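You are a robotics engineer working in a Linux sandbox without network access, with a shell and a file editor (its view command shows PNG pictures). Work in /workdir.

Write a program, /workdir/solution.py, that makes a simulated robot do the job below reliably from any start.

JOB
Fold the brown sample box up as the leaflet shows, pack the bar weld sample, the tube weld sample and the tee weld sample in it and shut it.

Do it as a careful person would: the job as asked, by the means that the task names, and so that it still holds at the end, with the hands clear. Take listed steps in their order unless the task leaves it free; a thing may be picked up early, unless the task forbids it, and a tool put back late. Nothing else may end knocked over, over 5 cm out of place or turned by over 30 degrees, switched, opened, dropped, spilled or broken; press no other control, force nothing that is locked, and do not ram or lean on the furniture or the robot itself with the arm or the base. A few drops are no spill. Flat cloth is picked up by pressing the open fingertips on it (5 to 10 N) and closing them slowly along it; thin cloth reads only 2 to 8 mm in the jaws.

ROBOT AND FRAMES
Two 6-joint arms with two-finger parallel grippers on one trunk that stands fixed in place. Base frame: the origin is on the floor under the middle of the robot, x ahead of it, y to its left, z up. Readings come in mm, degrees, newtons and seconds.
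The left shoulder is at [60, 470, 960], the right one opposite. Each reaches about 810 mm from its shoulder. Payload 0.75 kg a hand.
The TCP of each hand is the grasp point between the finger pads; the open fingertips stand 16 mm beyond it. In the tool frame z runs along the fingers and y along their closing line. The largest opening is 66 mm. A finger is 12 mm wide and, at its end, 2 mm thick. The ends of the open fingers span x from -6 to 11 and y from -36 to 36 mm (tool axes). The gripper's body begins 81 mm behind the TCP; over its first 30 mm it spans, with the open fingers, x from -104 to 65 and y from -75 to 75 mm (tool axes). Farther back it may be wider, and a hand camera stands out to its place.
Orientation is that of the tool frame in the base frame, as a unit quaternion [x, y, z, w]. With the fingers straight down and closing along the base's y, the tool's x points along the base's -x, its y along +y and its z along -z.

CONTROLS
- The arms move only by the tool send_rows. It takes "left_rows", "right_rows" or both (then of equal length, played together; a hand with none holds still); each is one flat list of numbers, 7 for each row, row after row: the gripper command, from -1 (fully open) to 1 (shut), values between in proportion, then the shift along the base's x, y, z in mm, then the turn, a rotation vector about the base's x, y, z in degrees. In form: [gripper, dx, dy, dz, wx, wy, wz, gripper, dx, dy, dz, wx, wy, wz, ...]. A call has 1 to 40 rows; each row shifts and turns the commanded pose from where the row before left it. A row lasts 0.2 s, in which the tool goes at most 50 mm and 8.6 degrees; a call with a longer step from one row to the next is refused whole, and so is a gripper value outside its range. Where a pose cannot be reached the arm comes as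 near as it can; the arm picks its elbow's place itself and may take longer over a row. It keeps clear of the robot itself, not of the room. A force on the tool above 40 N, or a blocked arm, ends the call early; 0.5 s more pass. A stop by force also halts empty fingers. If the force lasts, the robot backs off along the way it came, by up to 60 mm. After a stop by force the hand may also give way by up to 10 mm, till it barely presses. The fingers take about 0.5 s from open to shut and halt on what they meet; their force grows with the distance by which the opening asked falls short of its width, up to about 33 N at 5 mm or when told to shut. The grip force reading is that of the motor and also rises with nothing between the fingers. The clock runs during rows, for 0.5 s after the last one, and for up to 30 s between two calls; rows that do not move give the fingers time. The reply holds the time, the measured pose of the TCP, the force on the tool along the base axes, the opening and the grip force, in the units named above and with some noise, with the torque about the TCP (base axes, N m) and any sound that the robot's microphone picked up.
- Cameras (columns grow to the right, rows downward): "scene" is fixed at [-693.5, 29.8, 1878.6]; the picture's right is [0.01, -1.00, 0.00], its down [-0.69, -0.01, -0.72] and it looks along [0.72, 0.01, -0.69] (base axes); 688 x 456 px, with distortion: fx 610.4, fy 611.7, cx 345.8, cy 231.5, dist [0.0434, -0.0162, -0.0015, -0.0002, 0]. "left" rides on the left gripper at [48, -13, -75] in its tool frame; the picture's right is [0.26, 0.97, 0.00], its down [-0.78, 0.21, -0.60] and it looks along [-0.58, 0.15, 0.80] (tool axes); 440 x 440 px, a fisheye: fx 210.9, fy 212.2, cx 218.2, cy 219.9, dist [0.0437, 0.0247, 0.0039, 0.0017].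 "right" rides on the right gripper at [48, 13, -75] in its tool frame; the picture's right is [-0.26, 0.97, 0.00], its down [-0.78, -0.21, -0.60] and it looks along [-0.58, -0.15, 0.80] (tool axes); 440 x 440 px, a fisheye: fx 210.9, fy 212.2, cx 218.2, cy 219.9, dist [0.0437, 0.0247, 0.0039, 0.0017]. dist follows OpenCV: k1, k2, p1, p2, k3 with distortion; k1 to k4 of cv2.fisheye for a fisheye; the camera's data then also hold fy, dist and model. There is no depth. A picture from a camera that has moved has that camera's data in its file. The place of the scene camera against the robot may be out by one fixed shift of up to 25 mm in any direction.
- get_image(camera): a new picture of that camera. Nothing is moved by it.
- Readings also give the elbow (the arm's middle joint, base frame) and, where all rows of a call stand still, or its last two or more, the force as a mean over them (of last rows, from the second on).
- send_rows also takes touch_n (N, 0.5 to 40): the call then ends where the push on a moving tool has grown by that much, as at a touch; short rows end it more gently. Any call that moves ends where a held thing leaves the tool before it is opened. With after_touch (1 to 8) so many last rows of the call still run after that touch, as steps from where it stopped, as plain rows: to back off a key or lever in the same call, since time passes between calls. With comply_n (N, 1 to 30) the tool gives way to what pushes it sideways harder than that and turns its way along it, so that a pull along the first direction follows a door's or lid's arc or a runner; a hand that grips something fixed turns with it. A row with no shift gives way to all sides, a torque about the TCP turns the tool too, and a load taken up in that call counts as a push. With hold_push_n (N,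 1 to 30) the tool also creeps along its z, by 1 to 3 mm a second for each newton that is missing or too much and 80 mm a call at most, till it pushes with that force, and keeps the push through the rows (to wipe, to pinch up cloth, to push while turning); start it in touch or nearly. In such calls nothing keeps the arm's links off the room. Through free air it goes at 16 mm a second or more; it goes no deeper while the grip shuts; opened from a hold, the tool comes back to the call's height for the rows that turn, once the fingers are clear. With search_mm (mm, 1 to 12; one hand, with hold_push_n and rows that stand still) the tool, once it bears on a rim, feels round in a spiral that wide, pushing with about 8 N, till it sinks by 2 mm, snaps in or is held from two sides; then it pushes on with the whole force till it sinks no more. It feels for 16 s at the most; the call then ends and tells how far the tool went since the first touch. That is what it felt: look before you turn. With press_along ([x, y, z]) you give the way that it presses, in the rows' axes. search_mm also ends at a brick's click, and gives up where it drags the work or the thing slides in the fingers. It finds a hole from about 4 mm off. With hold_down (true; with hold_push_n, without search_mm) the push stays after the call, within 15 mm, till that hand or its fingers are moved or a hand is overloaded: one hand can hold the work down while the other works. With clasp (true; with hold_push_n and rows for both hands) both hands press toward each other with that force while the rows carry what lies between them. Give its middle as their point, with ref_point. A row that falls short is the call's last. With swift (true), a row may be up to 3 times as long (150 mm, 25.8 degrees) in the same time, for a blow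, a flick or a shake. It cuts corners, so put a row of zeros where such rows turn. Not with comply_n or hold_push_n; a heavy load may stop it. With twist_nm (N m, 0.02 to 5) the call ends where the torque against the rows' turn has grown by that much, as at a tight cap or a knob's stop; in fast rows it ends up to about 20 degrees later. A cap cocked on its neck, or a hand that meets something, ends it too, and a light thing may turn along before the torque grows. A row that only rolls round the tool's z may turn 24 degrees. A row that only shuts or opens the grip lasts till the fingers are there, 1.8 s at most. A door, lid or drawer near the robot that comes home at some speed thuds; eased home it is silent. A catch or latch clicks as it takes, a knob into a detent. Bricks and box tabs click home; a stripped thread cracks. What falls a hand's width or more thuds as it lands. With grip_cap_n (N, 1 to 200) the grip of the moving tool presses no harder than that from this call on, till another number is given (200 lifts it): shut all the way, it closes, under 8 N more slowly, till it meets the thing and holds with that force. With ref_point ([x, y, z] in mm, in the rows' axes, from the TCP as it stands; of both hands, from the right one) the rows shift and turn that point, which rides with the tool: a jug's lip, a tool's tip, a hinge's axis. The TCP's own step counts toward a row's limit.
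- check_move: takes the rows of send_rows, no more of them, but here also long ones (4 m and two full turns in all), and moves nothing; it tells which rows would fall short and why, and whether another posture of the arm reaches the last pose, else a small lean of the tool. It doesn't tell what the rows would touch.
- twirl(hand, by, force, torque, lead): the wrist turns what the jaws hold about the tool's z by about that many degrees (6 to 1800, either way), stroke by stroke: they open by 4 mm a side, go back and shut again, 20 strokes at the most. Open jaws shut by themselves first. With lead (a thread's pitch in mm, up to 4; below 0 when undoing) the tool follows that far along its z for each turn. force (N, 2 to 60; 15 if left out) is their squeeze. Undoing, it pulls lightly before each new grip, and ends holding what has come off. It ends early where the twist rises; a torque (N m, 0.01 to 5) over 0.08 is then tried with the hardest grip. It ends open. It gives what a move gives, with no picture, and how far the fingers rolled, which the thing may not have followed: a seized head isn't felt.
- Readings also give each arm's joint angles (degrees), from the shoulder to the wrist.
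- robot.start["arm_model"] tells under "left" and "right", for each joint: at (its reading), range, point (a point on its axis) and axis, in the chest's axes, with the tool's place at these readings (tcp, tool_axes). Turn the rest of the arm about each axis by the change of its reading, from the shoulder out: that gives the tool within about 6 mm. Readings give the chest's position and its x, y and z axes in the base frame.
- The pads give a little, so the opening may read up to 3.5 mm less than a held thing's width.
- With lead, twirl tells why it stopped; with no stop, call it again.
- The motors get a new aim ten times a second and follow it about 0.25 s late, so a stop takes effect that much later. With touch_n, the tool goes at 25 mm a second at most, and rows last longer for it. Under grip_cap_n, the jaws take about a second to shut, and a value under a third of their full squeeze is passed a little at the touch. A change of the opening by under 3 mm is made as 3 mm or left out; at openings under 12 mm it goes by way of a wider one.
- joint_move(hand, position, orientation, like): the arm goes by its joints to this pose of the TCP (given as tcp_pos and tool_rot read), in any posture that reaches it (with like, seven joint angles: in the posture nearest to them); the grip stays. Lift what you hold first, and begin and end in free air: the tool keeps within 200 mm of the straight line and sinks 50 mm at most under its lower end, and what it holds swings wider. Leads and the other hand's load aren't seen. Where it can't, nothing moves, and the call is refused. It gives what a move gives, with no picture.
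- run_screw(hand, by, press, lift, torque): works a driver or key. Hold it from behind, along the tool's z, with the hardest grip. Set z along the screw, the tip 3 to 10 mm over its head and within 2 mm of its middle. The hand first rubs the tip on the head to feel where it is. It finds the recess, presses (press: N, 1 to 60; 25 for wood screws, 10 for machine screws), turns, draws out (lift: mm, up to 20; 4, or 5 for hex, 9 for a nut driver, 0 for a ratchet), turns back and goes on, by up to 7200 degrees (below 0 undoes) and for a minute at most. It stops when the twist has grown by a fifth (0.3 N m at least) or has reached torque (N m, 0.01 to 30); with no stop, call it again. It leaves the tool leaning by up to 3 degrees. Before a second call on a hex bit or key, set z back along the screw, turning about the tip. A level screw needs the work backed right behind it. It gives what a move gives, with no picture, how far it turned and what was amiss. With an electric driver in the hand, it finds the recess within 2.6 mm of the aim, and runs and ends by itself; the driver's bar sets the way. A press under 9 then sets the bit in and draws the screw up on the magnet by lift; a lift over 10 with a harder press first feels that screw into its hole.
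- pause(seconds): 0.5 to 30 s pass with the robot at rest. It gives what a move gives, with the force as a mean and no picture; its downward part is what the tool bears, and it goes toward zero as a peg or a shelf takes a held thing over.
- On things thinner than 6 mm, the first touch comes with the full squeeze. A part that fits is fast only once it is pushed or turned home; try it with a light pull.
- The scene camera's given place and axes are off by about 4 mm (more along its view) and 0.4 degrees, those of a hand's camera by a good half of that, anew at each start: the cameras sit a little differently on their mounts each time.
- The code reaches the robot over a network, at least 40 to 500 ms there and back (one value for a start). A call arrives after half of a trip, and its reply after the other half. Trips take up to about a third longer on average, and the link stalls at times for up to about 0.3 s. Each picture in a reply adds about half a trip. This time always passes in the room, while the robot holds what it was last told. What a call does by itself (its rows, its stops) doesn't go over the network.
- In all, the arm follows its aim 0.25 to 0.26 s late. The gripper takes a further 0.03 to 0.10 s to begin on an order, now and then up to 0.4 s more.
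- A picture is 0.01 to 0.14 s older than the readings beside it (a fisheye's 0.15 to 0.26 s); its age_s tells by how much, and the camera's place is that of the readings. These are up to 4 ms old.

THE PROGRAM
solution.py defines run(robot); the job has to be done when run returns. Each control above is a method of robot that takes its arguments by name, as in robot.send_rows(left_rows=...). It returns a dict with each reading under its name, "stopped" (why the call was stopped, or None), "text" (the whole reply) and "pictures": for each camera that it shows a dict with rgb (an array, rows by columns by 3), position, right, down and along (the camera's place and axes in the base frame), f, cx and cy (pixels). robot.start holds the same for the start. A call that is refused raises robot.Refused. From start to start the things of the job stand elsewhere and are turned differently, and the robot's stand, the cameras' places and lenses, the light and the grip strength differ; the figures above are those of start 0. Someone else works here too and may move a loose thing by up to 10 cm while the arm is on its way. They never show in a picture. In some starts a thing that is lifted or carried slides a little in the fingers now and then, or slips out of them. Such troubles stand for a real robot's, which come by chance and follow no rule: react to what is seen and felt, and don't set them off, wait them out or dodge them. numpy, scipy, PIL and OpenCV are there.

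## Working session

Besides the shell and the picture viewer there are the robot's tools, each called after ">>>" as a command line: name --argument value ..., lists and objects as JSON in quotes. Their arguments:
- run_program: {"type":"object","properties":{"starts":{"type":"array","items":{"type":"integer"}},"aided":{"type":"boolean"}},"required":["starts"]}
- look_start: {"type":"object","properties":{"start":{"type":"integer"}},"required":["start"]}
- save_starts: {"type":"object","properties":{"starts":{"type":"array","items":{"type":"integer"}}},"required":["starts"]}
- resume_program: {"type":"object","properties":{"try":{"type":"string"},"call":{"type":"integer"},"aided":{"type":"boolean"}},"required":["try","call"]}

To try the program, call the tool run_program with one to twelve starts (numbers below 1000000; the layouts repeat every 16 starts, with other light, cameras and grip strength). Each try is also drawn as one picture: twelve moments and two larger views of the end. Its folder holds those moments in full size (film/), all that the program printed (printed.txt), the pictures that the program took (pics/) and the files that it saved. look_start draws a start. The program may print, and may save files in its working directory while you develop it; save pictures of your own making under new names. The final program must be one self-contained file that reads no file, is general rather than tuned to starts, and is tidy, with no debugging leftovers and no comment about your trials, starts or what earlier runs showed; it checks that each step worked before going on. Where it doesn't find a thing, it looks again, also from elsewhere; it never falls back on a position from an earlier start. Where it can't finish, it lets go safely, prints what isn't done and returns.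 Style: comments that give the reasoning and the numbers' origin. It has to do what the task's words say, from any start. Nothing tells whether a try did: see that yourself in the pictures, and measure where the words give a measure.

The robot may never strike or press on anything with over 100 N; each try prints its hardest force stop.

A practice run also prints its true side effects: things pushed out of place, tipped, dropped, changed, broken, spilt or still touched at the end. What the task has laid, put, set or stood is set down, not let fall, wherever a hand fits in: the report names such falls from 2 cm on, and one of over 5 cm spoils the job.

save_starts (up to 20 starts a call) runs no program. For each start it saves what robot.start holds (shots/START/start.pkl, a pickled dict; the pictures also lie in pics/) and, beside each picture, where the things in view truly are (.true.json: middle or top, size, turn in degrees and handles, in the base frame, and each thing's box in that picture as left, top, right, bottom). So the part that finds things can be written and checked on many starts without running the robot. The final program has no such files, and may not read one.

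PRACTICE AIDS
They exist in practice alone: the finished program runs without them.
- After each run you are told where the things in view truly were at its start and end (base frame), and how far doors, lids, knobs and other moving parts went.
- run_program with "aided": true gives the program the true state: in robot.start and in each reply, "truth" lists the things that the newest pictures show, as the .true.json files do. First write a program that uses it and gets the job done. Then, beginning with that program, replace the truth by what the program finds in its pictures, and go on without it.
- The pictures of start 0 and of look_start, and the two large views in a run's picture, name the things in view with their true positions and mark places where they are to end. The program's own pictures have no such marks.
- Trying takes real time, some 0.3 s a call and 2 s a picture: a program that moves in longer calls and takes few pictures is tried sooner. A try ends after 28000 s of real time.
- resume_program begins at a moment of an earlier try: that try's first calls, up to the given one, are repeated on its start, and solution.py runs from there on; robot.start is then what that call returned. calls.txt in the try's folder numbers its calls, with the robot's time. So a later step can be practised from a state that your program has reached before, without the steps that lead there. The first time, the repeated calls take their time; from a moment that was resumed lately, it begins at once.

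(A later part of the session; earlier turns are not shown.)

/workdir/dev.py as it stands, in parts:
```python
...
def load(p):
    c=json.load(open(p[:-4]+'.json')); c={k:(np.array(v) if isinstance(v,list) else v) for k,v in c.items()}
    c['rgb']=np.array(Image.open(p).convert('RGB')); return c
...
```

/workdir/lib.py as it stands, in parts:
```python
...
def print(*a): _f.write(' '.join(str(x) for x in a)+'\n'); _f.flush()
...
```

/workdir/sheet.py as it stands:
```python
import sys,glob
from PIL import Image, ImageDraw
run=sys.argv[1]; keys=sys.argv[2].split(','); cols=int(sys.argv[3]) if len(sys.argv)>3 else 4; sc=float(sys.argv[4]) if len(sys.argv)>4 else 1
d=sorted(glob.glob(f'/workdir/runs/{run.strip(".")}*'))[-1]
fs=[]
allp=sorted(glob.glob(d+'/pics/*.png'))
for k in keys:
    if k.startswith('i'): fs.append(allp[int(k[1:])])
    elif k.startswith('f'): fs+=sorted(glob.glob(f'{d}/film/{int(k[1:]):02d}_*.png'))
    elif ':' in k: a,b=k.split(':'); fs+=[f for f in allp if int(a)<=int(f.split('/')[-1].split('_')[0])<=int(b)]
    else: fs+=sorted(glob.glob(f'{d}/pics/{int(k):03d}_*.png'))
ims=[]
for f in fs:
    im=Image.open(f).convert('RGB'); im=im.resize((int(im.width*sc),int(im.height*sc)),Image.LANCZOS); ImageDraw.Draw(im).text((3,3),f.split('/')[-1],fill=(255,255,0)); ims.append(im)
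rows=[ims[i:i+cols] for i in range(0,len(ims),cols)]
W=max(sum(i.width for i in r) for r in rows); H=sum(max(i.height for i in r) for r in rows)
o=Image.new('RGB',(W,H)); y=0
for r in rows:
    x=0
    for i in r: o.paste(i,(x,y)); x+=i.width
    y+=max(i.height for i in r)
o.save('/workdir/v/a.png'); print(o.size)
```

>>> run_program --starts '[3,4,5,7,10,13]' --aided true

```text
start 3: the program ran to its end; ended at 55 s after 40 calls; force stops 0; side effects: none; picture: runs/017_start3/film.png
truly, at the start (base frame, mm): brown sample box middle [321.0, 294.0, 741.0], turned 45.0 degrees; bar weld sample middle [582.0, 143.0, 748.0], turned 106.0 degrees; brown sample box inside top [320.0, 296.0, 743.0], turned 45.0 degrees; tube weld sample middle [545.0, 249.0, 750.0], turned 34.0 degrees; tee weld sample middle [452.0, -155.0, 750.0], turned -48.0 degrees; brown sample box left front ear middle [315.0, 137.0, 741.0], turned to -0.0 degrees (shut 90.0, open 0.0); brown sample box right back ear middle [329.0, 450.0, 741.0], turned to 0.0 degrees (shut 90.0, open 0.0); brown sample box right side middle [403.0, 376.0, 741.0], turned to 0.0 degrees (shut 90.0, open 0.0); leaflet middle [606.0, 467.0, 873.0], turned -55.0 degrees; brown sample box left side middle [239.0, 213.0, 741.0], turned to 0.0 degrees (shut 90.0, open 0.0); brown sample box right lid wing middle [248.0, 517.0, 741.0], turned to 0.0 degrees (shut 90.0, open 0.0); brown sample box inner wall middle [434.0, 181.0, 741.0], turned to 0.0 degrees (shut 90.0, open 0.0); brown sample box back wall middle [247.0, 369.0, 741.0], turned to -0.0 degrees (shut 90.0, open 0.0); brown sample box wall top middle [415.0, 200.0, 741.0], turned to -0.0 degrees (shut 90.0, open 0.0);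 brown sample box front wall middle [396.0, 219.0, 741.0], turned to -0.0 degrees (shut 90.0, open 0.0); brown sample box right front ear middle [479.0, 300.0, 741.0], turned to -0.0 degrees (shut 90.0, open 0.0)
truly, at the end (base frame, mm): brown sample box middle [321.0, 294.0, 741.0], turned 45.0 degrees; bar weld sample middle [582.0, 143.0, 748.0], turned 106.0 degrees; brown sample box inside top [320.0, 296.0, 743.0], turned 45.0 degrees; tube weld sample middle [545.0, 249.0, 750.0], turned 34.0 degrees; tee weld sample middle [452.0, -155.0, 750.0], turned -48.0 degrees; brown sample box right back ear middle [329.0, 450.0, 741.0], turned to 0.0 degrees (shut 90.0, open 0.0); leaflet middle [606.0, 467.0, 873.0], turned -55.0 degrees; brown sample box right side middle [403.0, 376.0, 741.0], turned to 0.0 degrees (shut 90.0, open 0.0); brown sample box left front ear middle [315.0, 137.0, 741.0], turned to -0.0 degrees (shut 90.0, open 0.0); brown sample box right lid wing middle [248.0, 517.0, 741.0], turned to 0.0 degrees (shut 90.0, open 0.0); brown sample box back wall middle [247.0, 369.0, 741.0], turned to -0.0 degrees (shut 90.0, open 0.0); brown sample box lid middle [176.0, 440.0, 741.0], turned to 0.0 degrees (shut 90.0, open 0.0); brown sample box left side middle [239.0, 213.0, 741.0], turned to 0.0 degrees (shut 90.0, open 0.0); brown sample box right front ear middle [479.0, 300.0, 741.0], turned to -0.0 degrees (shut 90.0, open 0.0); brown sample box inner wall middle [434.0, 181.0, 741.0], turned to 0.0 degrees (shut 90.0, open 0.0); brown sample box wall top middle [415.0, 200.0, 741.0], turned to -0.0 degrees (shut 90.0, open 0.0)
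truly, parts that move: brown sample box left front ear turns from 90 (shut) to 0 (open) degrees: -0 at the start, -0 to -0 on the way, -0 at the end; brown sample box right back ear turns from 90 (shut) to 0 (open) degrees: 0 at the start, 0 to 0 on the way, 0 at the end; brown sample box right side turns from 90 (shut) to 0 (open) degrees: 0 at the start, 0 to 0 on the way, 0 at the end; brown sample box left side turns from 90 (shut) to 0 (open) degrees: 0 at the start, 0 to 0 on the way, 0 at the end; brown sample box right lid wing turns from 90 (shut) to 0 (open) degrees: 0 at the start, 0 to 0 on the way, 0 at the end; brown sample box inner wall turns from 90 (shut) to 0 (open) degrees: 0 at the start, 0 to 0 on the way, 0 at the end; brown sample box back wall turns from 90 (shut) to 0 (open) degrees: -0 at the start, -0 to -0 on the way, -0 at the end; brown sample box wall top turns from 90 (shut) to 0 (open) degrees: -0 at the start, -0 to -0 on the way, -0 at the end

start 4: the program ran to its end; ended at 69 s after 40 calls; force stops 0; side effects: none; picture: runs/017_start4/film.png
truly, at the start (base frame, mm): brown sample box middle [380.0, 250.0, 741.0], turned 71.0 degrees; bar weld sample middle [409.0, -130.0, 748.0], turned 116.0 degrees; brown sample box inside top [378.0, 250.0, 743.0], turned 71.0 degrees; tube weld sample middle [552.0, -5.0, 750.0], turned -60.0 degrees; tee weld sample middle [602.0, -158.0, 750.0], turned -4.0 degrees; brown sample box left side middle [343.0, 140.0, 741.0], turned to 0.0 degrees (shut 90.0, open 0.0); brown sample box back wall middle [280.0, 284.0, 741.0], turned to -0.0 degrees (shut 90.0, open 0.0); brown sample box front wall middle [480.0, 215.0, 741.0], turned to -0.0 degrees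 (shut 90.0, open 0.0); brown sample box left back ear middle [243.0, 174.0, 741.0], turned to 0.0 degrees (shut 90.0, open 0.0); brown sample box left front ear middle [444.0, 106.0, 741.0], turned to -0.0 degrees (shut 90.0, open 0.0); brown sample box wall top middle [506.0, 207.0, 741.0], turned to -0.0 degrees (shut 90.0, open 0.0); brown sample box right side middle [417.0, 359.0, 741.0], turned to 0.0 degrees (shut 90.0, open 0.0); brown sample box inner wall middle [531.0, 198.0, 741.0], turned to 0.0 degrees (shut 90.0, open 0.0); brown sample box right back ear middle [318.0, 393.0, 741.0], turned to 0.0 degrees (shut 90.0, open 0.0); brown sample box right front ear middle [519.0, 324.0, 741.0], turned to -0.0 degrees (shut 90.0, open 0.0); brown sample box lid middle [185.0, 316.0, 741.0], turned to 0.0 degrees (shut 90.0, open 0.0)
truly, at the end (base frame, mm): brown sample box middle [380.0, 250.0, 741.0], turned 71.0 degrees; bar weld sample middle [409.0, -130.0, 748.0], turned 116.0 degrees; brown sample box inside top [378.0, 250.0, 743.0], turned 71.0 degrees; tube weld sample middle [552.0, -5.0, 750.0], turned -60.0 degrees; tee weld sample middle [602.0, -158.0, 750.0], turned -4.0 degrees; brown sample box back wall middle [280.0, 284.0, 741.0], turned to -0.0 degrees (shut 90.0, open 0.0); brown sample box left side middle [343.0, 140.0, 741.0], turned to 0.0 degrees (shut 90.0, open 0.0); brown sample box left back ear middle [243.0, 174.0, 741.0], turned to 0.0 degrees (shut 90.0, open 0.0); brown sample box front wall middle [480.0, 215.0, 741.0], turned to -0.0 degrees (shut 90.0, open 0.0); brown sample box right side middle [417.0, 359.0, 741.0], turned to 0.0 degrees (shut 90.0, open 0.0); brown sample box right back ear middle [318.0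, 393.0, 741.0], turned to 0.0 degrees (shut 90.0, open 0.0); brown sample box left front ear middle [444.0, 106.0, 741.0], turned to -0.0 degrees (shut 90.0, open 0.0); brown sample box wall top middle [506.0, 207.0, 741.0], turned to -0.0 degrees (shut 90.0, open 0.0); brown sample box lid middle [185.0, 316.0, 741.0], turned to 0.0 degrees (shut 90.0, open 0.0); brown sample box left lid wing middle [148.0, 217.0, 741.0], turned to 0.0 degrees (shut 90.0, open 0.0); brown sample box inner wall middle [531.0, 198.0, 741.0], turned to 0.0 degrees (shut 90.0, open 0.0)
truly, parts that move: brown sample box left side turns from 90 (shut) to 0 (open) degrees: 0 at the start, 0 to 0 on the way, 0 at the end; brown sample box back wall turns from 90 (shut) to 0 (open) degrees: -0 at the start, -0 to -0 on the way, -0 at the end; brown sample box front wall turns from 90 (shut) to 0 (open) degrees: -0 at the start, -0 to -0 on the way, -0 at the end; brown sample box left back ear turns from 90 (shut) to 0 (open) degrees: 0 at the start, 0 to 0 on the way, 0 at the end; brown sample box left front ear turns from 90 (shut) to 0 (open) degrees: -0 at the start, -0 to -0 on the way, -0 at the end; brown sample box wall top turns from 90 (shut) to 0 (open) degrees: -0 at the start, -0 to -0 on the way, -0 at the end; brown sample box right side turns from 90 (shut) to 0 (open) degrees: 0 at the start, 0 to 0 on the way, 0 at the end; brown sample box inner wall turns from 90 (shut) to 0 (open) degrees: 0 at the start, 0 to 0 on the way, 0 at the end

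start 5: the program ran to its end; ended at 55 s after 40 calls; force stops 0; side effects: none; picture: runs/017_start5/film.png
truly, at the start (base frame, mm): brown sample box middle [324.0, 59.0, 741.0], turned -24.0 degrees; bar weld sample middle [313.0, -291.0, 748.0], turned -168.0 degrees; brown sample box inside top [325.0, 60.0, 743.0], turned -24.0 degrees; tube weld sample middle [298.0, -203.0, 750.0], turned 168.0 degrees; tee weld sample middle [554.0, -235.0, 750.0], turned 178.0 degrees; brown sample box left side middle [218.0, 106.0, 741.0], turned to 0.0 degrees (shut 90.0, open 0.0); brown sample box right front ear middle [386.0, -87.0, 741.0], turned to -0.0 degrees (shut 90.0, open 0.0); brown sample box front wall middle [281.0, -38.0, 741.0], turned to -0.0 degrees (shut 90.0, open 0.0); brown sample box back wall middle [367.0, 155.0, 741.0], turned to -0.0 degrees (shut 90.0, open 0.0); brown sample box left front ear middle [175.0, 7.0, 741.0], turned to -0.0 degrees (shut 90.0, open 0.0); brown sample box wall top middle [270.0, -63.0, 741.0], turned to -0.0 degrees (shut 90.0, open 0.0); brown sample box left back ear middle [261.0, 202.0, 741.0], turned to 0.0 degrees (shut 90.0, open 0.0); brown sample box inner wall middle [259.0, -88.0, 741.0], turned to 0.0 degrees (shut 90.0, open 0.0); brown sample box right side middle [430.0, 12.0, 741.0], turned to 0.0 degrees (shut 90.0, open 0.0); brown sample box right back ear middle [472.0, 108.0, 741.0], turned to 0.0 degrees (shut 90.0, open 0.0); brown sample box lid middle [408.0, 247.0, 741.0], turned to 0.0 degrees (shut 90.0, open 0.0)
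truly, at the end (base frame, mm): brown sample box middle [324.0, 59.0, 741.0], turned -24.0 degrees; bar weld sample middle [313.0, -291.0, 748.0], turned -168.0 degrees; brown sample box inside top [325.0, 60.0, 743.0], turned -24.0 degrees; tube weld sample middle [298.0, -203.0, 750.0], turned 168.0 degrees; tee weld sample middle [554.0, -235.0, 750.0], turned 178.0 degrees; brown sample box right front ear middle [386.0, -87.0, 741.0], turned to -0.0 degrees (shut 90.0, open 0.0); brown sample box left side middle [218.0, 106.0, 741.0], turned to 0.0 degrees (shut 90.0, open 0.0); brown sample box inner wall middle [259.0, -88.0, 741.0], turned to 0.0 degrees (shut 90.0, open 0.0); brown sample box wall top middle [270.0, -63.0, 741.0], turned to -0.0 degrees (shut 90.0, open 0.0); brown sample box left back ear middle [261.0, 202.0, 741.0], turned to 0.0 degrees (shut 90.0, open 0.0); brown sample box back wall middle [367.0, 155.0, 741.0], turned to -0.0 degrees (shut 90.0, open 0.0); brown sample box front wall middle [281.0, -38.0, 741.0], turned to -0.0 degrees (shut 90.0, open 0.0); brown sample box left front ear middle [175.0, 7.0, 741.0], turned to -0.0 degrees (shut 90.0, open 0.0); brown sample box right side middle [430.0, 12.0, 741.0], turned to 0.0 degrees (shut 90.0, open 0.0)
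truly, parts that move: brown sample box left side turns from 90 (shut) to 0 (open) degrees: 0 at the start, 0 to 0 on the way, 0 at the end; brown sample box right front ear turns from 90 (shut) to 0 (open) degrees: -0 at the start, -0 to -0 on the way, -0 at the end; brown sample box front wall turns from 90 (shut) to 0 (open) degrees: -0 at the start, -0 to -0 on the way, -0 at the end; brown sample box back wall turns from 90 (shut) to 0 (open) degrees: -0 at the start, -0 to -0 on the way, -0 at the end; brown sample box left front ear turns from 90 (shut) to 0 (open) degrees: -0 at the start, -0 to -0 on the way, -0 at the end; brown sample box wall top turns from 90 (shut) to 0 (open) degrees: -0 at the start, -0 to -0 on the way, -0 at the end; brown sample box left back ear turns from 90 (shut) to 0 (open) degrees: 0 at the start, 0 to 0 on the way, 0 at the end; brown sample box inner wall turns from 90 (shut) to 0 (open) degrees: 0 at the start, 0 to 0 on the way, 0 at the end

start 7: the program ran to its end; ended at 67 s after 40 calls; force stops 0; side effects: none; picture: runs/017_start7/film.png
truly, at the start (base frame, mm): brown sample box middle [474.0, 31.0, 741.0], turned 12.0 degrees; bar weld sample middle [509.0, -228.0, 748.0], turned 30.0 degrees; brown sample box inside top [474.0, 33.0, 743.0], turned 12.0 degrees; tube weld sample middle [392.0, -259.0, 750.0], turned 177.0 degrees; tee weld sample middle [554.0, -343.0, 750.0], turned -90.0 degrees; brown sample box left back ear middle [339.0, 110.0, 741.0], turned to 0.0 degrees (shut 90.0, open 0.0); brown sample box left side middle [361.0, 7.0, 741.0], turned to 0.0 degrees (shut 90.0, open 0.0); brown sample box back wall middle [452.0, 135.0, 741.0], turned to -0.0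 degrees (shut 90.0, open 0.0); brown sample box left lid wing middle [327.0, 214.0, 741.0], turned to 0.0 degrees (shut 90.0, open 0.0); brown sample box left front ear middle [383.0, -98.0, 741.0], turned to -0.0 degrees (shut 90.0, open 0.0); brown sample box inner wall middle [507.0, -126.0, 741.0], turned to 0.0 degrees (shut 90.0, open 0.0); brown sample box lid middle [431.0, 233.0, 741.0], turned to 0.0 degrees (shut 90.0, open 0.0); brown sample box wall top middle [502.0, -99.0, 741.0], turned to -0.0 degrees (shut 90.0, open 0.0); brown sample box front wall middle [496.0, -72.0, 741.0], turned to -0.0 degrees (shut 90.0, open 0.0); brown sample box right back ear middle [565.0, 158.0, 741.0], turned to 0.0 degrees (shut 90.0, open 0.0); brown sample box right side middle [587.0, 55.0, 741.0], turned to 0.0 degrees (shut 90.0, open 0.0)
truly, at the end (base frame, mm): brown sample box middle [474.0, 31.0, 741.0], turned 12.0 degrees; bar weld sample middle [509.0, -228.0, 748.0], turned 30.0 degrees; brown sample box inside top [474.0, 33.0, 743.0], turned 12.0 degrees; tube weld sample middle [392.0, -259.0, 750.0], turned 177.0 degrees; tee weld sample middle [554.0, -343.0, 750.0], turned -90.0 degrees; brown sample box left back ear middle [339.0, 110.0, 741.0], turned to 0.0 degrees (shut 90.0, open 0.0); brown sample box left side middle [361.0, 7.0, 741.0], turned to 0.0 degrees (shut 90.0, open 0.0); brown sample box left lid wing middle [327.0, 214.0, 741.0], turned to 0.0 degrees (shut 90.0, open 0.0); brown sample box back wall middle [452.0, 135.0, 741.0], turned to -0.0 degrees (shut 90.0, open 0.0); brown sample box lid middle [431.0, 233.0, 741.0], turned to 0.0 degrees (shut 90.0, open 0.0); brown sample box left front ear middle [383.0, -98.0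, 741.0], turned to -0.0 degrees (shut 90.0, open 0.0); brown sample box inner wall middle [507.0, -126.0, 741.0], turned to 0.0 degrees (shut 90.0, open 0.0); brown sample box wall top middle [502.0, -99.0, 741.0], turned to -0.0 degrees (shut 90.0, open 0.0); brown sample box front wall middle [496.0, -72.0, 741.0], turned to -0.0 degrees (shut 90.0, open 0.0); brown sample box lid flap middle [411.0, 327.0, 741.0], turned to 0.0 degrees (shut 90.0, open 0.0); brown sample box right back ear middle [565.0, 158.0, 741.0], turned to 0.0 degrees (shut 90.0, open 0.0)
truly, parts that move: brown sample box left back ear turns from 90 (shut) to 0 (open) degrees: 0 at the start, 0 to 0 on the way, 0 at the end; brown sample box left side turns from 90 (shut) to 0 (open) degrees: 0 at the start, 0 to 0 on the way, 0 at the end; brown sample box back wall turns from 90 (shut) to 0 (open) degrees: -0 at the start, -0 to -0 on the way, -0 at the end; brown sample box left lid wing turns from 90 (shut) to 0 (open) degrees: 0 at the start, 0 to 0 on the way, 0 at the end; brown sample box left front ear turns from 90 (shut) to 0 (open) degrees: -0 at the start, -0 to -0 on the way, -0 at the end; brown sample box inner wall turns from 90 (shut) to 0 (open) degrees: 0 at the start, 0 to 0 on the way, 0 at the end; brown sample box lid turns from 90 (shut) to 0 (open) degrees: 0 at the start, 0 to 0 on the way, 0 at the end; brown sample box wall top turns from 90 (shut) to 0 (open) degrees: -0 at the start, -0 to -0 on the way, -0 at the end

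start 10: the program ran to its end; ended at 59 s after 40 calls; force stops 0; side effects: none; picture: runs/017_start10/film.png
truly, at the start (base frame, mm): brown sample box middle [433.0, 253.0, 741.0], turned 26.0 degrees; bar weld sample middle [548.0, 21.0, 748.0], turned -129.0 degrees; brown sample box inside top [432.0, 254.0, 743.0], turned 26.0 degrees; tube weld sample middle [452.0, -31.0, 750.0], turned -51.0 degrees; tee weld sample middle [618.0, 71.0, 750.0], turned 143.0 degrees; brown sample box back wall middle [386.0, 348.0, 741.0], turned to -0.0 degrees (shut 90.0, open 0.0); brown sample box right back ear middle [490.0, 398.0, 742.0], turned to 0.0 degrees (shut 90.0, open 0.0); brown sample box left back ear middle [283.0, 296.0, 741.0], turned to 0.0 degrees (shut 90.0, open 0.0); brown sample box lid middle [342.0, 438.0, 741.0], turned to 0.0 degrees (shut 90.0, open 0.0); brown sample box right side middle [537.0, 304.0, 741.0], turned to -0.0 degrees (shut 90.0, open 0.0); brown sample box left side middle [330.0, 201.0, 741.0], turned to -0.0 degrees (shut 90.0, open 0.0); brown sample box right lid wing middle [435.0, 487.0, 741.0], turned to 0.0 degrees (shut 90.0, open 0.0); brown sample box left lid wing middle [246.0, 394.0, 741.0], turned to 0.0 degrees (shut 90.0, open 0.0); brown sample box front wall middle [480.0, 158.0, 741.0], turned to -0.0 degrees (shut 90.0, open 0.0); brown sample box wall top middle [492.0, 133.0, 741.0], turned to -0.0 degrees (shut 90.0, open 0.0); brown sample box right front ear middle [584.0, 208.0, 742.0], turned to -0.0 degrees (shut 90.0, open 0.0)
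truly, at the end (base frame, mm): brown sample box middle [433.0, 253.0, 741.0], turned 26.0 degrees; bar weld sample middle [548.0, 21.0, 748.0], turned -129.0 degrees; brown sample box inside top [432.0, 254.0, 743.0], turned 26.0 degrees; tube weld sample middle [452.0, -31.0, 750.0], turned -51.0 degrees; tee weld sample middle [618.0, 71.0, 750.0], turned 143.0 degrees; brown sample box back wall middle [386.0, 348.0, 741.0], turned to -0.0 degrees (shut 90.0, open 0.0); brown sample box left back ear middle [283.0, 296.0, 741.0], turned to 0.0 degrees (shut 90.0, open 0.0); brown sample box lid middle [342.0, 438.0, 741.0], turned to 0.0 degrees (shut 90.0, open 0.0); brown sample box right back ear middle [490.0, 398.0, 742.0], turned to 0.0 degrees (shut 90.0, open 0.0); brown sample box left side middle [330.0, 201.0, 741.0], turned to -0.0 degrees (shut 90.0, open 0.0); brown sample box left lid wing middle [246.0, 394.0, 741.0], turned to 0.0 degrees (shut 90.0, open 0.0); brown sample box right side middle [537.0, 304.0, 741.0], turned to -0.0 degrees (shut 90.0, open 0.0); brown sample box right lid wing middle [435.0, 487.0, 741.0], turned to 0.0 degrees (shut 90.0, open 0.0); brown sample box front wall middle [480.0, 158.0, 741.0], turned to -0.0 degrees (shut 90.0, open 0.0); brown sample box lid flap middle [299.0, 524.0, 741.0], turned to 0.0 degrees (shut 90.0, open 0.0); leaflet middle [696.0, 388.0, 873.0], turned -37.0 degrees
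truly, parts that move: brown sample box back wall turns from 90 (shut) to 0 (open) degrees: -0 at the start, -0 to -0 on the way, -0 at the end; brown sample box right back ear turns from 90 (shut) to 0 (open) degrees: 0 at the start, 0 to 0 on the way, 0 at the end; brown sample box left back ear turns from 90 (shut) to 0 (open) degrees: 0 at the start, 0 to 0 on the way, 0 at the end; brown sample box lid turns from 90 (shut) to 0 (open) degrees: 0 at the start, 0 to 0 on the way, 0 at the end; brown sample box right side turns from 90 (shut) to 0 (open) degrees: -0 at the start, -0 to -0 on the way, -0 at the end; brown sample box left side turns from 90 (shut) to 0 (open) degrees: -0 at the start, -0 to -0 on the way, -0 at the end; brown sample box right lid wing turns from 90 (shut) to 0 (open) degrees: 0 at the start, 0 to 0 on the way, 0 at the end; brown sample box left lid wing turns from 90 (shut) to 0 (open) degrees: 0 at the start, 0 to 0 on the way, 0 at the end

start 13: the program ran to its end; ended at 55 s after 40 calls; force stops 0; side effects: none; picture: runs/017_start13/film.png
truly, at the start (base frame, mm): brown sample box middle [397.0, -6.0, 741.0], turned -5.0 degrees; bar weld sample middle [304.0, -328.0, 748.0], turned 88.0 degrees; brown sample box inside top [397.0, -5.0, 743.0], turned -5.0 degrees; tube weld sample middle [341.0, -233.0, 750.0], turned 131.0 degrees; tee weld sample middle [527.0, -316.0, 750.0], turned -174.0 degrees; brown sample box left side middle [282.0, 4.0, 741.0], turned to 0.0 degrees (shut 90.0, open 0.0); brown sample box left back ear middle [291.0, 108.0, 741.0], turned to 0.0 degrees (shut 90.0, open 0.0); brown sample box left front ear middle [273.0, -104.0, 741.0], turned to -0.0 degrees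 (shut 90.0, open 0.0); brown sample box back wall middle [406.0, 99.0, 741.0], turned to -0.0 degrees (shut 90.0, open 0.0); brown sample box front wall middle [388.0, -112.0, 741.0], turned to -0.0 degrees (shut 90.0, open 0.0); brown sample box wall top middle [386.0, -139.0, 741.0], turned to -0.0 degrees (shut 90.0, open 0.0); brown sample box inner wall middle [384.0, -166.0, 741.0], turned to 0.0 degrees (shut 90.0, open 0.0); brown sample box left lid wing middle [310.0, 211.0, 741.0], turned to 0.0 degrees (shut 90.0, open 0.0); brown sample box right side middle [512.0, -16.0, 741.0], turned to 0.0 degrees (shut 90.0, open 0.0); brown sample box lid middle [414.0, 199.0, 741.0], turned to 0.0 degrees (shut 90.0, open 0.0); brown sample box right back ear middle [521.0, 89.0, 741.0], turned to 0.0 degrees (shut 90.0, open 0.0)
truly, at the end (base frame, mm): brown sample box middle [397.0, -6.0, 741.0], turned -5.0 degrees; bar weld sample middle [304.0, -328.0, 748.0], turned 88.0 degrees; brown sample box inside top [397.0, -5.0, 743.0], turned -5.0 degrees; tube weld sample middle [341.0, -233.0, 750.0], turned 131.0 degrees; tee weld sample middle [527.0, -316.0, 750.0], turned -174.0 degrees; brown sample box left side middle [282.0, 4.0, 741.0], turned to 0.0 degrees (shut 90.0, open 0.0); brown sample box left back ear middle [291.0, 108.0, 741.0], turned to 0.0 degrees (shut 90.0, open 0.0); brown sample box left front ear middle [273.0, -104.0, 741.0], turned to -0.0 degrees (shut 90.0, open 0.0); brown sample box back wall middle [406.0, 99.0, 741.0], turned to -0.0 degrees (shut 90.0, open 0.0); brown sample box front wall middle [388.0, -112.0, 741.0], turned to -0.0 degrees (shut 90.0, open 0.0); brown sample box wall top middle [386.0, -139.0,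 741.0], turned to -0.0 degrees (shut 90.0, open 0.0); brown sample box inner wall middle [384.0, -166.0, 741.0], turned to 0.0 degrees (shut 90.0, open 0.0); brown sample box left lid wing middle [310.0, 211.0, 741.0], turned to 0.0 degrees (shut 90.0, open 0.0); brown sample box lid middle [414.0, 199.0, 741.0], turned to 0.0 degrees (shut 90.0, open 0.0); brown sample box right side middle [512.0, -16.0, 741.0], turned to 0.0 degrees (shut 90.0, open 0.0); brown sample box right back ear middle [521.0, 89.0, 741.0], turned to 0.0 degrees (shut 90.0, open 0.0)
truly, parts that move: brown sample box left side turns from 90 (shut) to 0 (open) degrees: 0 at the start, 0 to 0 on the way, 0 at the end; brown sample box left back ear turns from 90 (shut) to 0 (open) degrees: 0 at the start, 0 to 0 on the way, 0 at the end; brown sample box left front ear turns from 90 (shut) to 0 (open) degrees: -0 at the start, -0 to -0 on the way, -0 at the end; brown sample box back wall turns from 90 (shut) to 0 (open) degrees: -0 at the start, -0 to -0 on the way, -0 at the end; brown sample box front wall turns from 90 (shut) to 0 (open) degrees: -0 at the start, -0 to -0 on the way, -0 at the end; brown sample box wall top turns from 90 (shut) to 0 (open) degrees: -0 at the start, -0 to -0 on the way, -0 at the end; brown sample box inner wall turns from 90 (shut) to 0 (open) degrees: 0 at the start, 0 to 0 on the way, 0 at the end; brown sample box left lid wing turns from 90 (shut) to 0 (open) degrees: 0 at the start, 0 to 0 on the way, 0 at the end
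```

```bash
cd /workdir; ls -d runs/*|tail -6; ./o | sed -e 's/F \[.*//'
```

```text
runs/017_start10
runs/017_start13
runs/017_start3
runs/017_start4
runs/017_start5
runs/017_start7
3 l aim [438.2 64.9 959.5] err [0.8 2. -4.1] [-0. 0.3 -0.3] 
4 PIC left box [474, 31, 741] 12 t0 
5 l aim [420.4 69.9 869.9] err [0.1 1.1 -4.2] [0.3 0.2 0.1] 
6 PIC left box [474, 31, 741] 12 t0 
7 l aim [381.4 113.7 899.5] err [-0.9 0.9 -2.5] [0.3 0.5 0.2] 
8 PIC left box [474, 31, 741] 12 t0 
9 l aim [432. 135.3 939.8] err [-0.1 0.8 -3. ] [0.1 0.2 0.4] 
10 PIC left box [474, 31, 741] 12 t0 
11 l aim [339.9 166.2 917.3] err [-1.1 0.5 -1.8] [0.4 0.1 -0.2] 
12 PIC left box [474, 31, 741] 12 t0 
13 l aim [451.4 87.2 932. ] err [0.3 -0.3 -4.4] [0.1 0.1 -0.1] 
14 PIC left box [474, 31, 741] 12 t0 
15 l aim [442.2 185.4 884.4] err [-0.6 1.3 -2.1] [0.4 0.2 0.3] 
16 PIC left box [474, 31, 741] 12 t0 
17 l aim [428.6 225. 883.5] err [1.8 0.7 -2.1] [0.4 0.2 0.1] 
18 PIC left box [474, 31, 741] 12 t0 
19 l aim [372.2 -41.8 906.5] err [-3.7 1. -4.8] [0.3 0.3 -0.1] 
20 PIC left box [474, 31, 741] 12 t0 
21 l aim [333.1 97.2 1086.1] err [0.8 1.9 -1.7] [0.4 0.6 -0. ] 
22 PIC left box [474, 31, 741] 12 t0 
23 PIC scene box [474, 31, 741] 12 t0 
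24 r aim [389.4 84. 905.5] err [4.1 -8.9 -1. ] [1.3 1.7 -4.7] 
25 PIC right box [474, 31, 741] 12 t0 
26 r aim [542. -172.9 980.9] err [10.9 -16.6 20.3] [-0.5 1.7 -4.2] 
27 PIC right box [474, 31, 741] 12 t0 
28 r aim [426. -81.7 924.8] err [6.4 -11.1 2.2] [1.3 2.5 -5.3] 
29 PIC right box [474, 31, 741] 12 t0 
30 r aim [486.6 -79.2 900. ] err [7.9 -11.7 -0.7] [-1. 3.1 -4.6] 
31 PIC right box [474, 31, 741] 12 t0 
32 r aim [488.7 -104.9 867.7] err [6.3 -8.7 1.5] [2.3 2.6 -4.4] 
33 PIC right box [474, 31, 741] 12 t0 
34 r aim [453.2 48.4 864.1] err [3.9 -10.2 -3.1] [0.2 1.4 -5.1] 
35 PIC right box [474, 31, 741] 12 t0 
36 r aim [488.7 -186.6 970.1] err [8.4 -14.2 -3.3] [-0.9 2.3 -5.5] 
37 PIC right box [474, 31, 741] 12 t0 
38 r aim [399.4 -267.2 1070.2] err [10. -10.1 2.7] [1.4 -0. -5.5] 
39 PIC right box [474, 31, 741] 12 t0 
40 PIC scene box [474, 31, 741] 12 t0 
```

```bash
cd /workdir; python - <<'E'
import pickle,glob
for d in sorted(glob.glob('runs/017*')):
    st,L,P=pickle.load(open(d+'/log.pkl','rb'))
    for n,rows,kw,r,c in L:
        t=r['text']
        extra=[l for l in t.split('\n') if not l.startswith(('left_','right_','time','chest'))]
        if extra and (n<5 or len(' '.join(extra))>70): print(d[-7:],n,extra)
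E
for s in 3 4 5 10 13; do echo $s; grep aim runs/017_start$s/out.txt | sed -e 's/.*err/err/; s/F \[.*//; s/\[ */[/g; s/  */ /g; s/\] \[.*/]/' | tr '\n' ' '; done; head -5 runs/017_start7/calls.txt
```

```text
start10 3 ["left joints allow a turn about the tool's z of: [270.0, -70.0]"]
start13 3 ["left joints allow a turn about the tool's z of: [290.0, -60.0]"]
start13 36 ['right hand out of reach, approached as far as the arm can: row 2 (row 2: the arm would meet the other arm; short by 24.0 mm and 5.0 degrees)', "right joints allow a turn about the tool's z of: [60.0, -220.0]"]
_start3 3 ["left joints allow a turn about the tool's z of: [270.0, -70.0]"]
_start4 3 ["left joints allow a turn about the tool's z of: [270.0, -70.0]"]
_start5 3 ["left joints allow a turn about the tool's z of: [290.0, -50.0]"]
_start7 3 ["left joints allow a turn about the tool's z of: [280.0, -60.0]"]
_start7 24 ['right hand out of reach, approached as far as the arm can: row 25 (row 25: the arm would meet the other arm; short by 13.0 mm and 6.0 degrees)', "right joints allow a turn about the tool's z of: [280.0, -60.0]"]
3
err [-1.9 -2.1 -3.2] err [1. -0.8 -1.2] err [-0.9 -0.8 -1.4] err [0.5 1. -1. ] err [0.4 -0. -1.1] err [-0.4 0.5 -0.7] err [-0.6 0.4 -0.8] err [0. 0.2 -0.5] err [1.4 0. -1.2] err [0.8 1.5 -0.8] err [-0.5 -0.4 -5. ] err [1.9 -0.9 1.3] err [-0.9 -0.1 -3.8] err [-3.3 0.9 -3.9] err [-0.7 0. -4.5] err [1.2 -1. -5.6] err [1. -1.7 -10. ] err [0.7 0.9 -2.4] 4
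err [2. -0.1 -2.4] err [0.6 0.4 -1.8] err [-1. 0.9 -0.9] err [0.5 0.8 -0.5] err [0.6 -0.8 -1.5] err [0.3 0.6 -2.1] err [0.8 0.4 -1.7] err [1.1 0. -1.5] err [0.9 -1.3 -3.6] err [1.2 -0.9 -4.3] err [-6.8 4.9 -5.2] err [-1.1 -0.3 -6.4] err [-0.7 -1.4 -5.5] err [3. 0.9 -5.2] err [-3. 0.9 -10.5] err [2.2 -3.1 -2.3] err [0.9 1.4 -5.3] err [-0.8 -3.8 -3.3] 5
err [0.6 0.3 -2.6] err [0.5 2.5 -3.3] err [-0.5 -1.1 -5. ] err [-0.5 -1. -2.7] err [1.3 2.5 -5. ] err [-1.5 -1.5 -2.5] err [1.6 3.1 -2.1] err [0.3 2.3 -3.3] err [1.2 0.6 -1.3] err [0.8 -0.8 -2.4] err [-0.3 0.8 -7.3] err [1.2 -0. -4. ] err [1.4 0.1 -2.7] err [-0.6 0.6 -3.1] err [-2.9 1.9 -4.1] err [-1.6 0.7 -5.5] err [-0.4 -0.5 -3.9] err [1.5 0.1 -1.7] 10
err [-0.3 0.7 -3. ] err [2.2 -0.5 -1.8] err [-0.8 -0.8 -2.4] err [-0.6 -1.3 -1.9] err [-1.1 1.6 -2.5] err [1.3 0.4 0.5] err [-0.4 -1.6 -1.7] err [-2. 1.2 -3.1] err [1.7 2. -0.7] err [0.2 -0.6 -3.1] err [-7.2 3.2 -3.8] err [-1.1 -1.7 -5.2] err [0.5 0.9 -4.7] err [-5.6 2.5 -3.7] err [-0.1 -0.4 -4.4] err [-0.5 -1.3 -5.8] err [0.8 0.4 -5.8] err [4. 0.4 -0.7] 13
err [-0. 0.1 -2.9] err [0.4 0.3 -0.6] err [-0.3 0.7 -3. ] err [-1.4 -0.6 -1.9] err [-1.3 -0.2 -2.6] err [0.3 1.4 -6. ] err [0.3 0.1 -1.8] err [0.7 -0.2 -3.1] err [-0.4 -0.2 -2.8] err [1.4 0.8 1.3] err [-0.7 1.4 -4.8] err [10.3 -5.6 -4.3] err [1.7 -0.3 -2.4] err [0.1 -1. -3.9] err [-0.1 0.3 -0.9] err [0.3 -1.7 -3.3] err [10.5 0.2 48.5] err [12.3 -4. 48.2] 1 0.9 s joint_move
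2 1.9 s joint_move
3 4.8 s send_rows
4 5.0 s get_image
5 8.7 s send_rows
```

```bash
cd /workdir; python sheet.py 014 36,25 2 1.4
```

```text
Traceback (most recent call last):
  File "/workdir/sheet.py", line 16, in <module>
    W=max(sum(i.width for i in r) for r in rows); H=sum(max(i.height for i in r) for r in rows)
ValueError: max() iterable argument is empty
```

View /workdir/v/a.png

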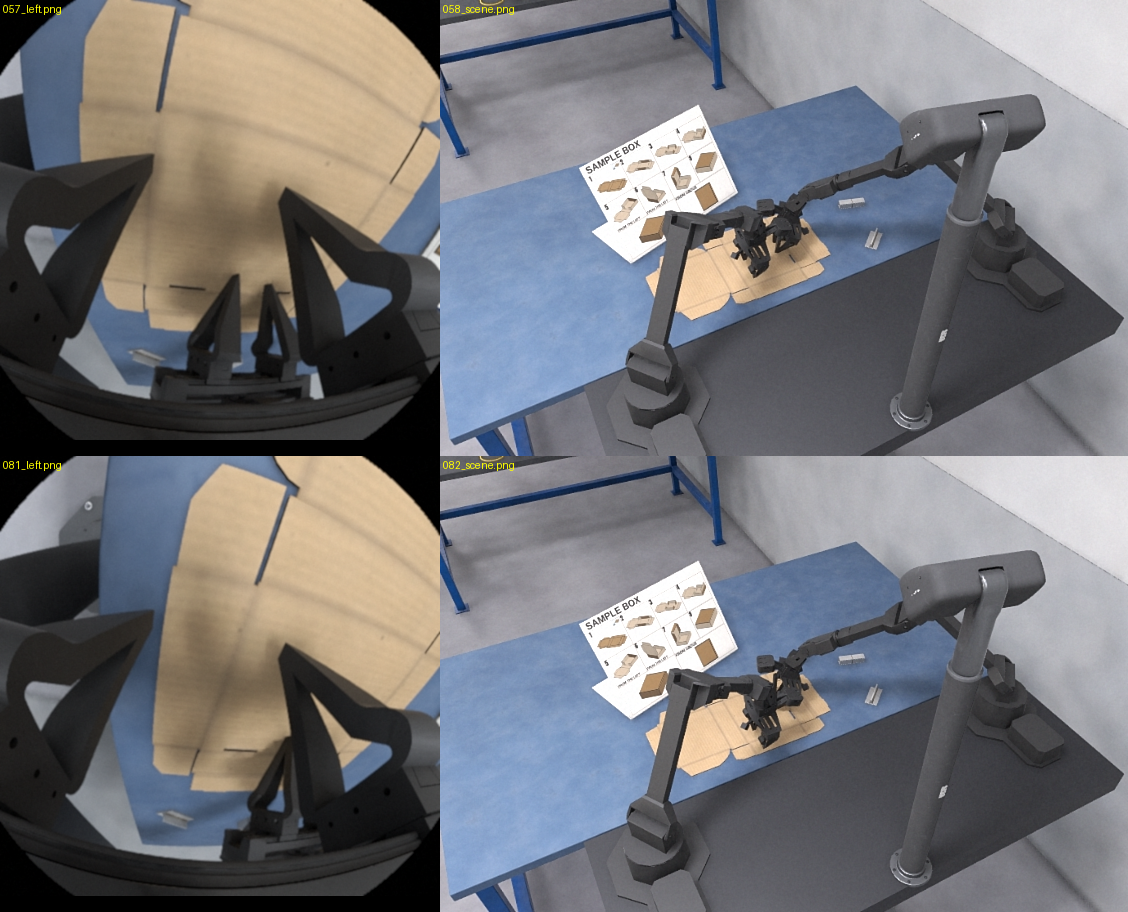

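```bash
cd /workdir; ls runs/014_start1/pics/*.png | head -8; python sheet.py 014 i3,i4 2 1.2
```

```text
runs/014_start1/pics/000_left.png
runs/014_start1/pics/000_right.png
runs/014_start1/pics/000_scene.png
runs/014_start1/pics/003_left.png
runs/014_start1/pics/004_scene.png
runs/014_start1/pics/017_left.png
runs/014_start1/pics/031_left.png
runs/014_start1/pics/045_left.png
(1353, 547)
```

View /workdir/v/a.png

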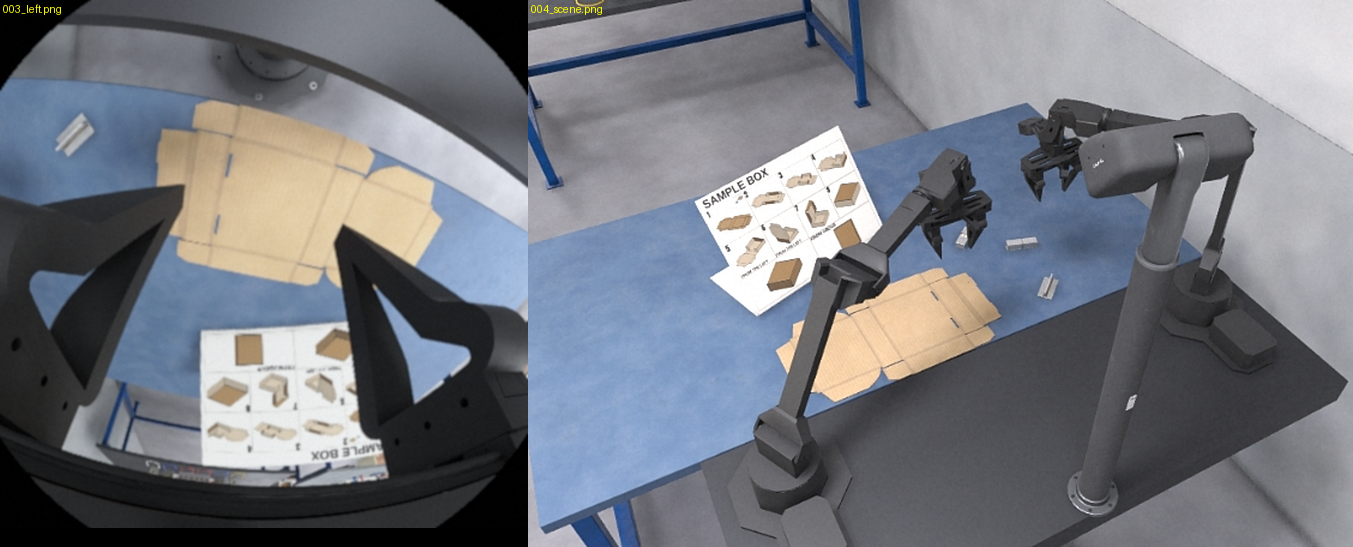

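```bash
cd /workdir; python sheet.py 014 31,45 2 1.2
```

```text
(1056, 528)
```

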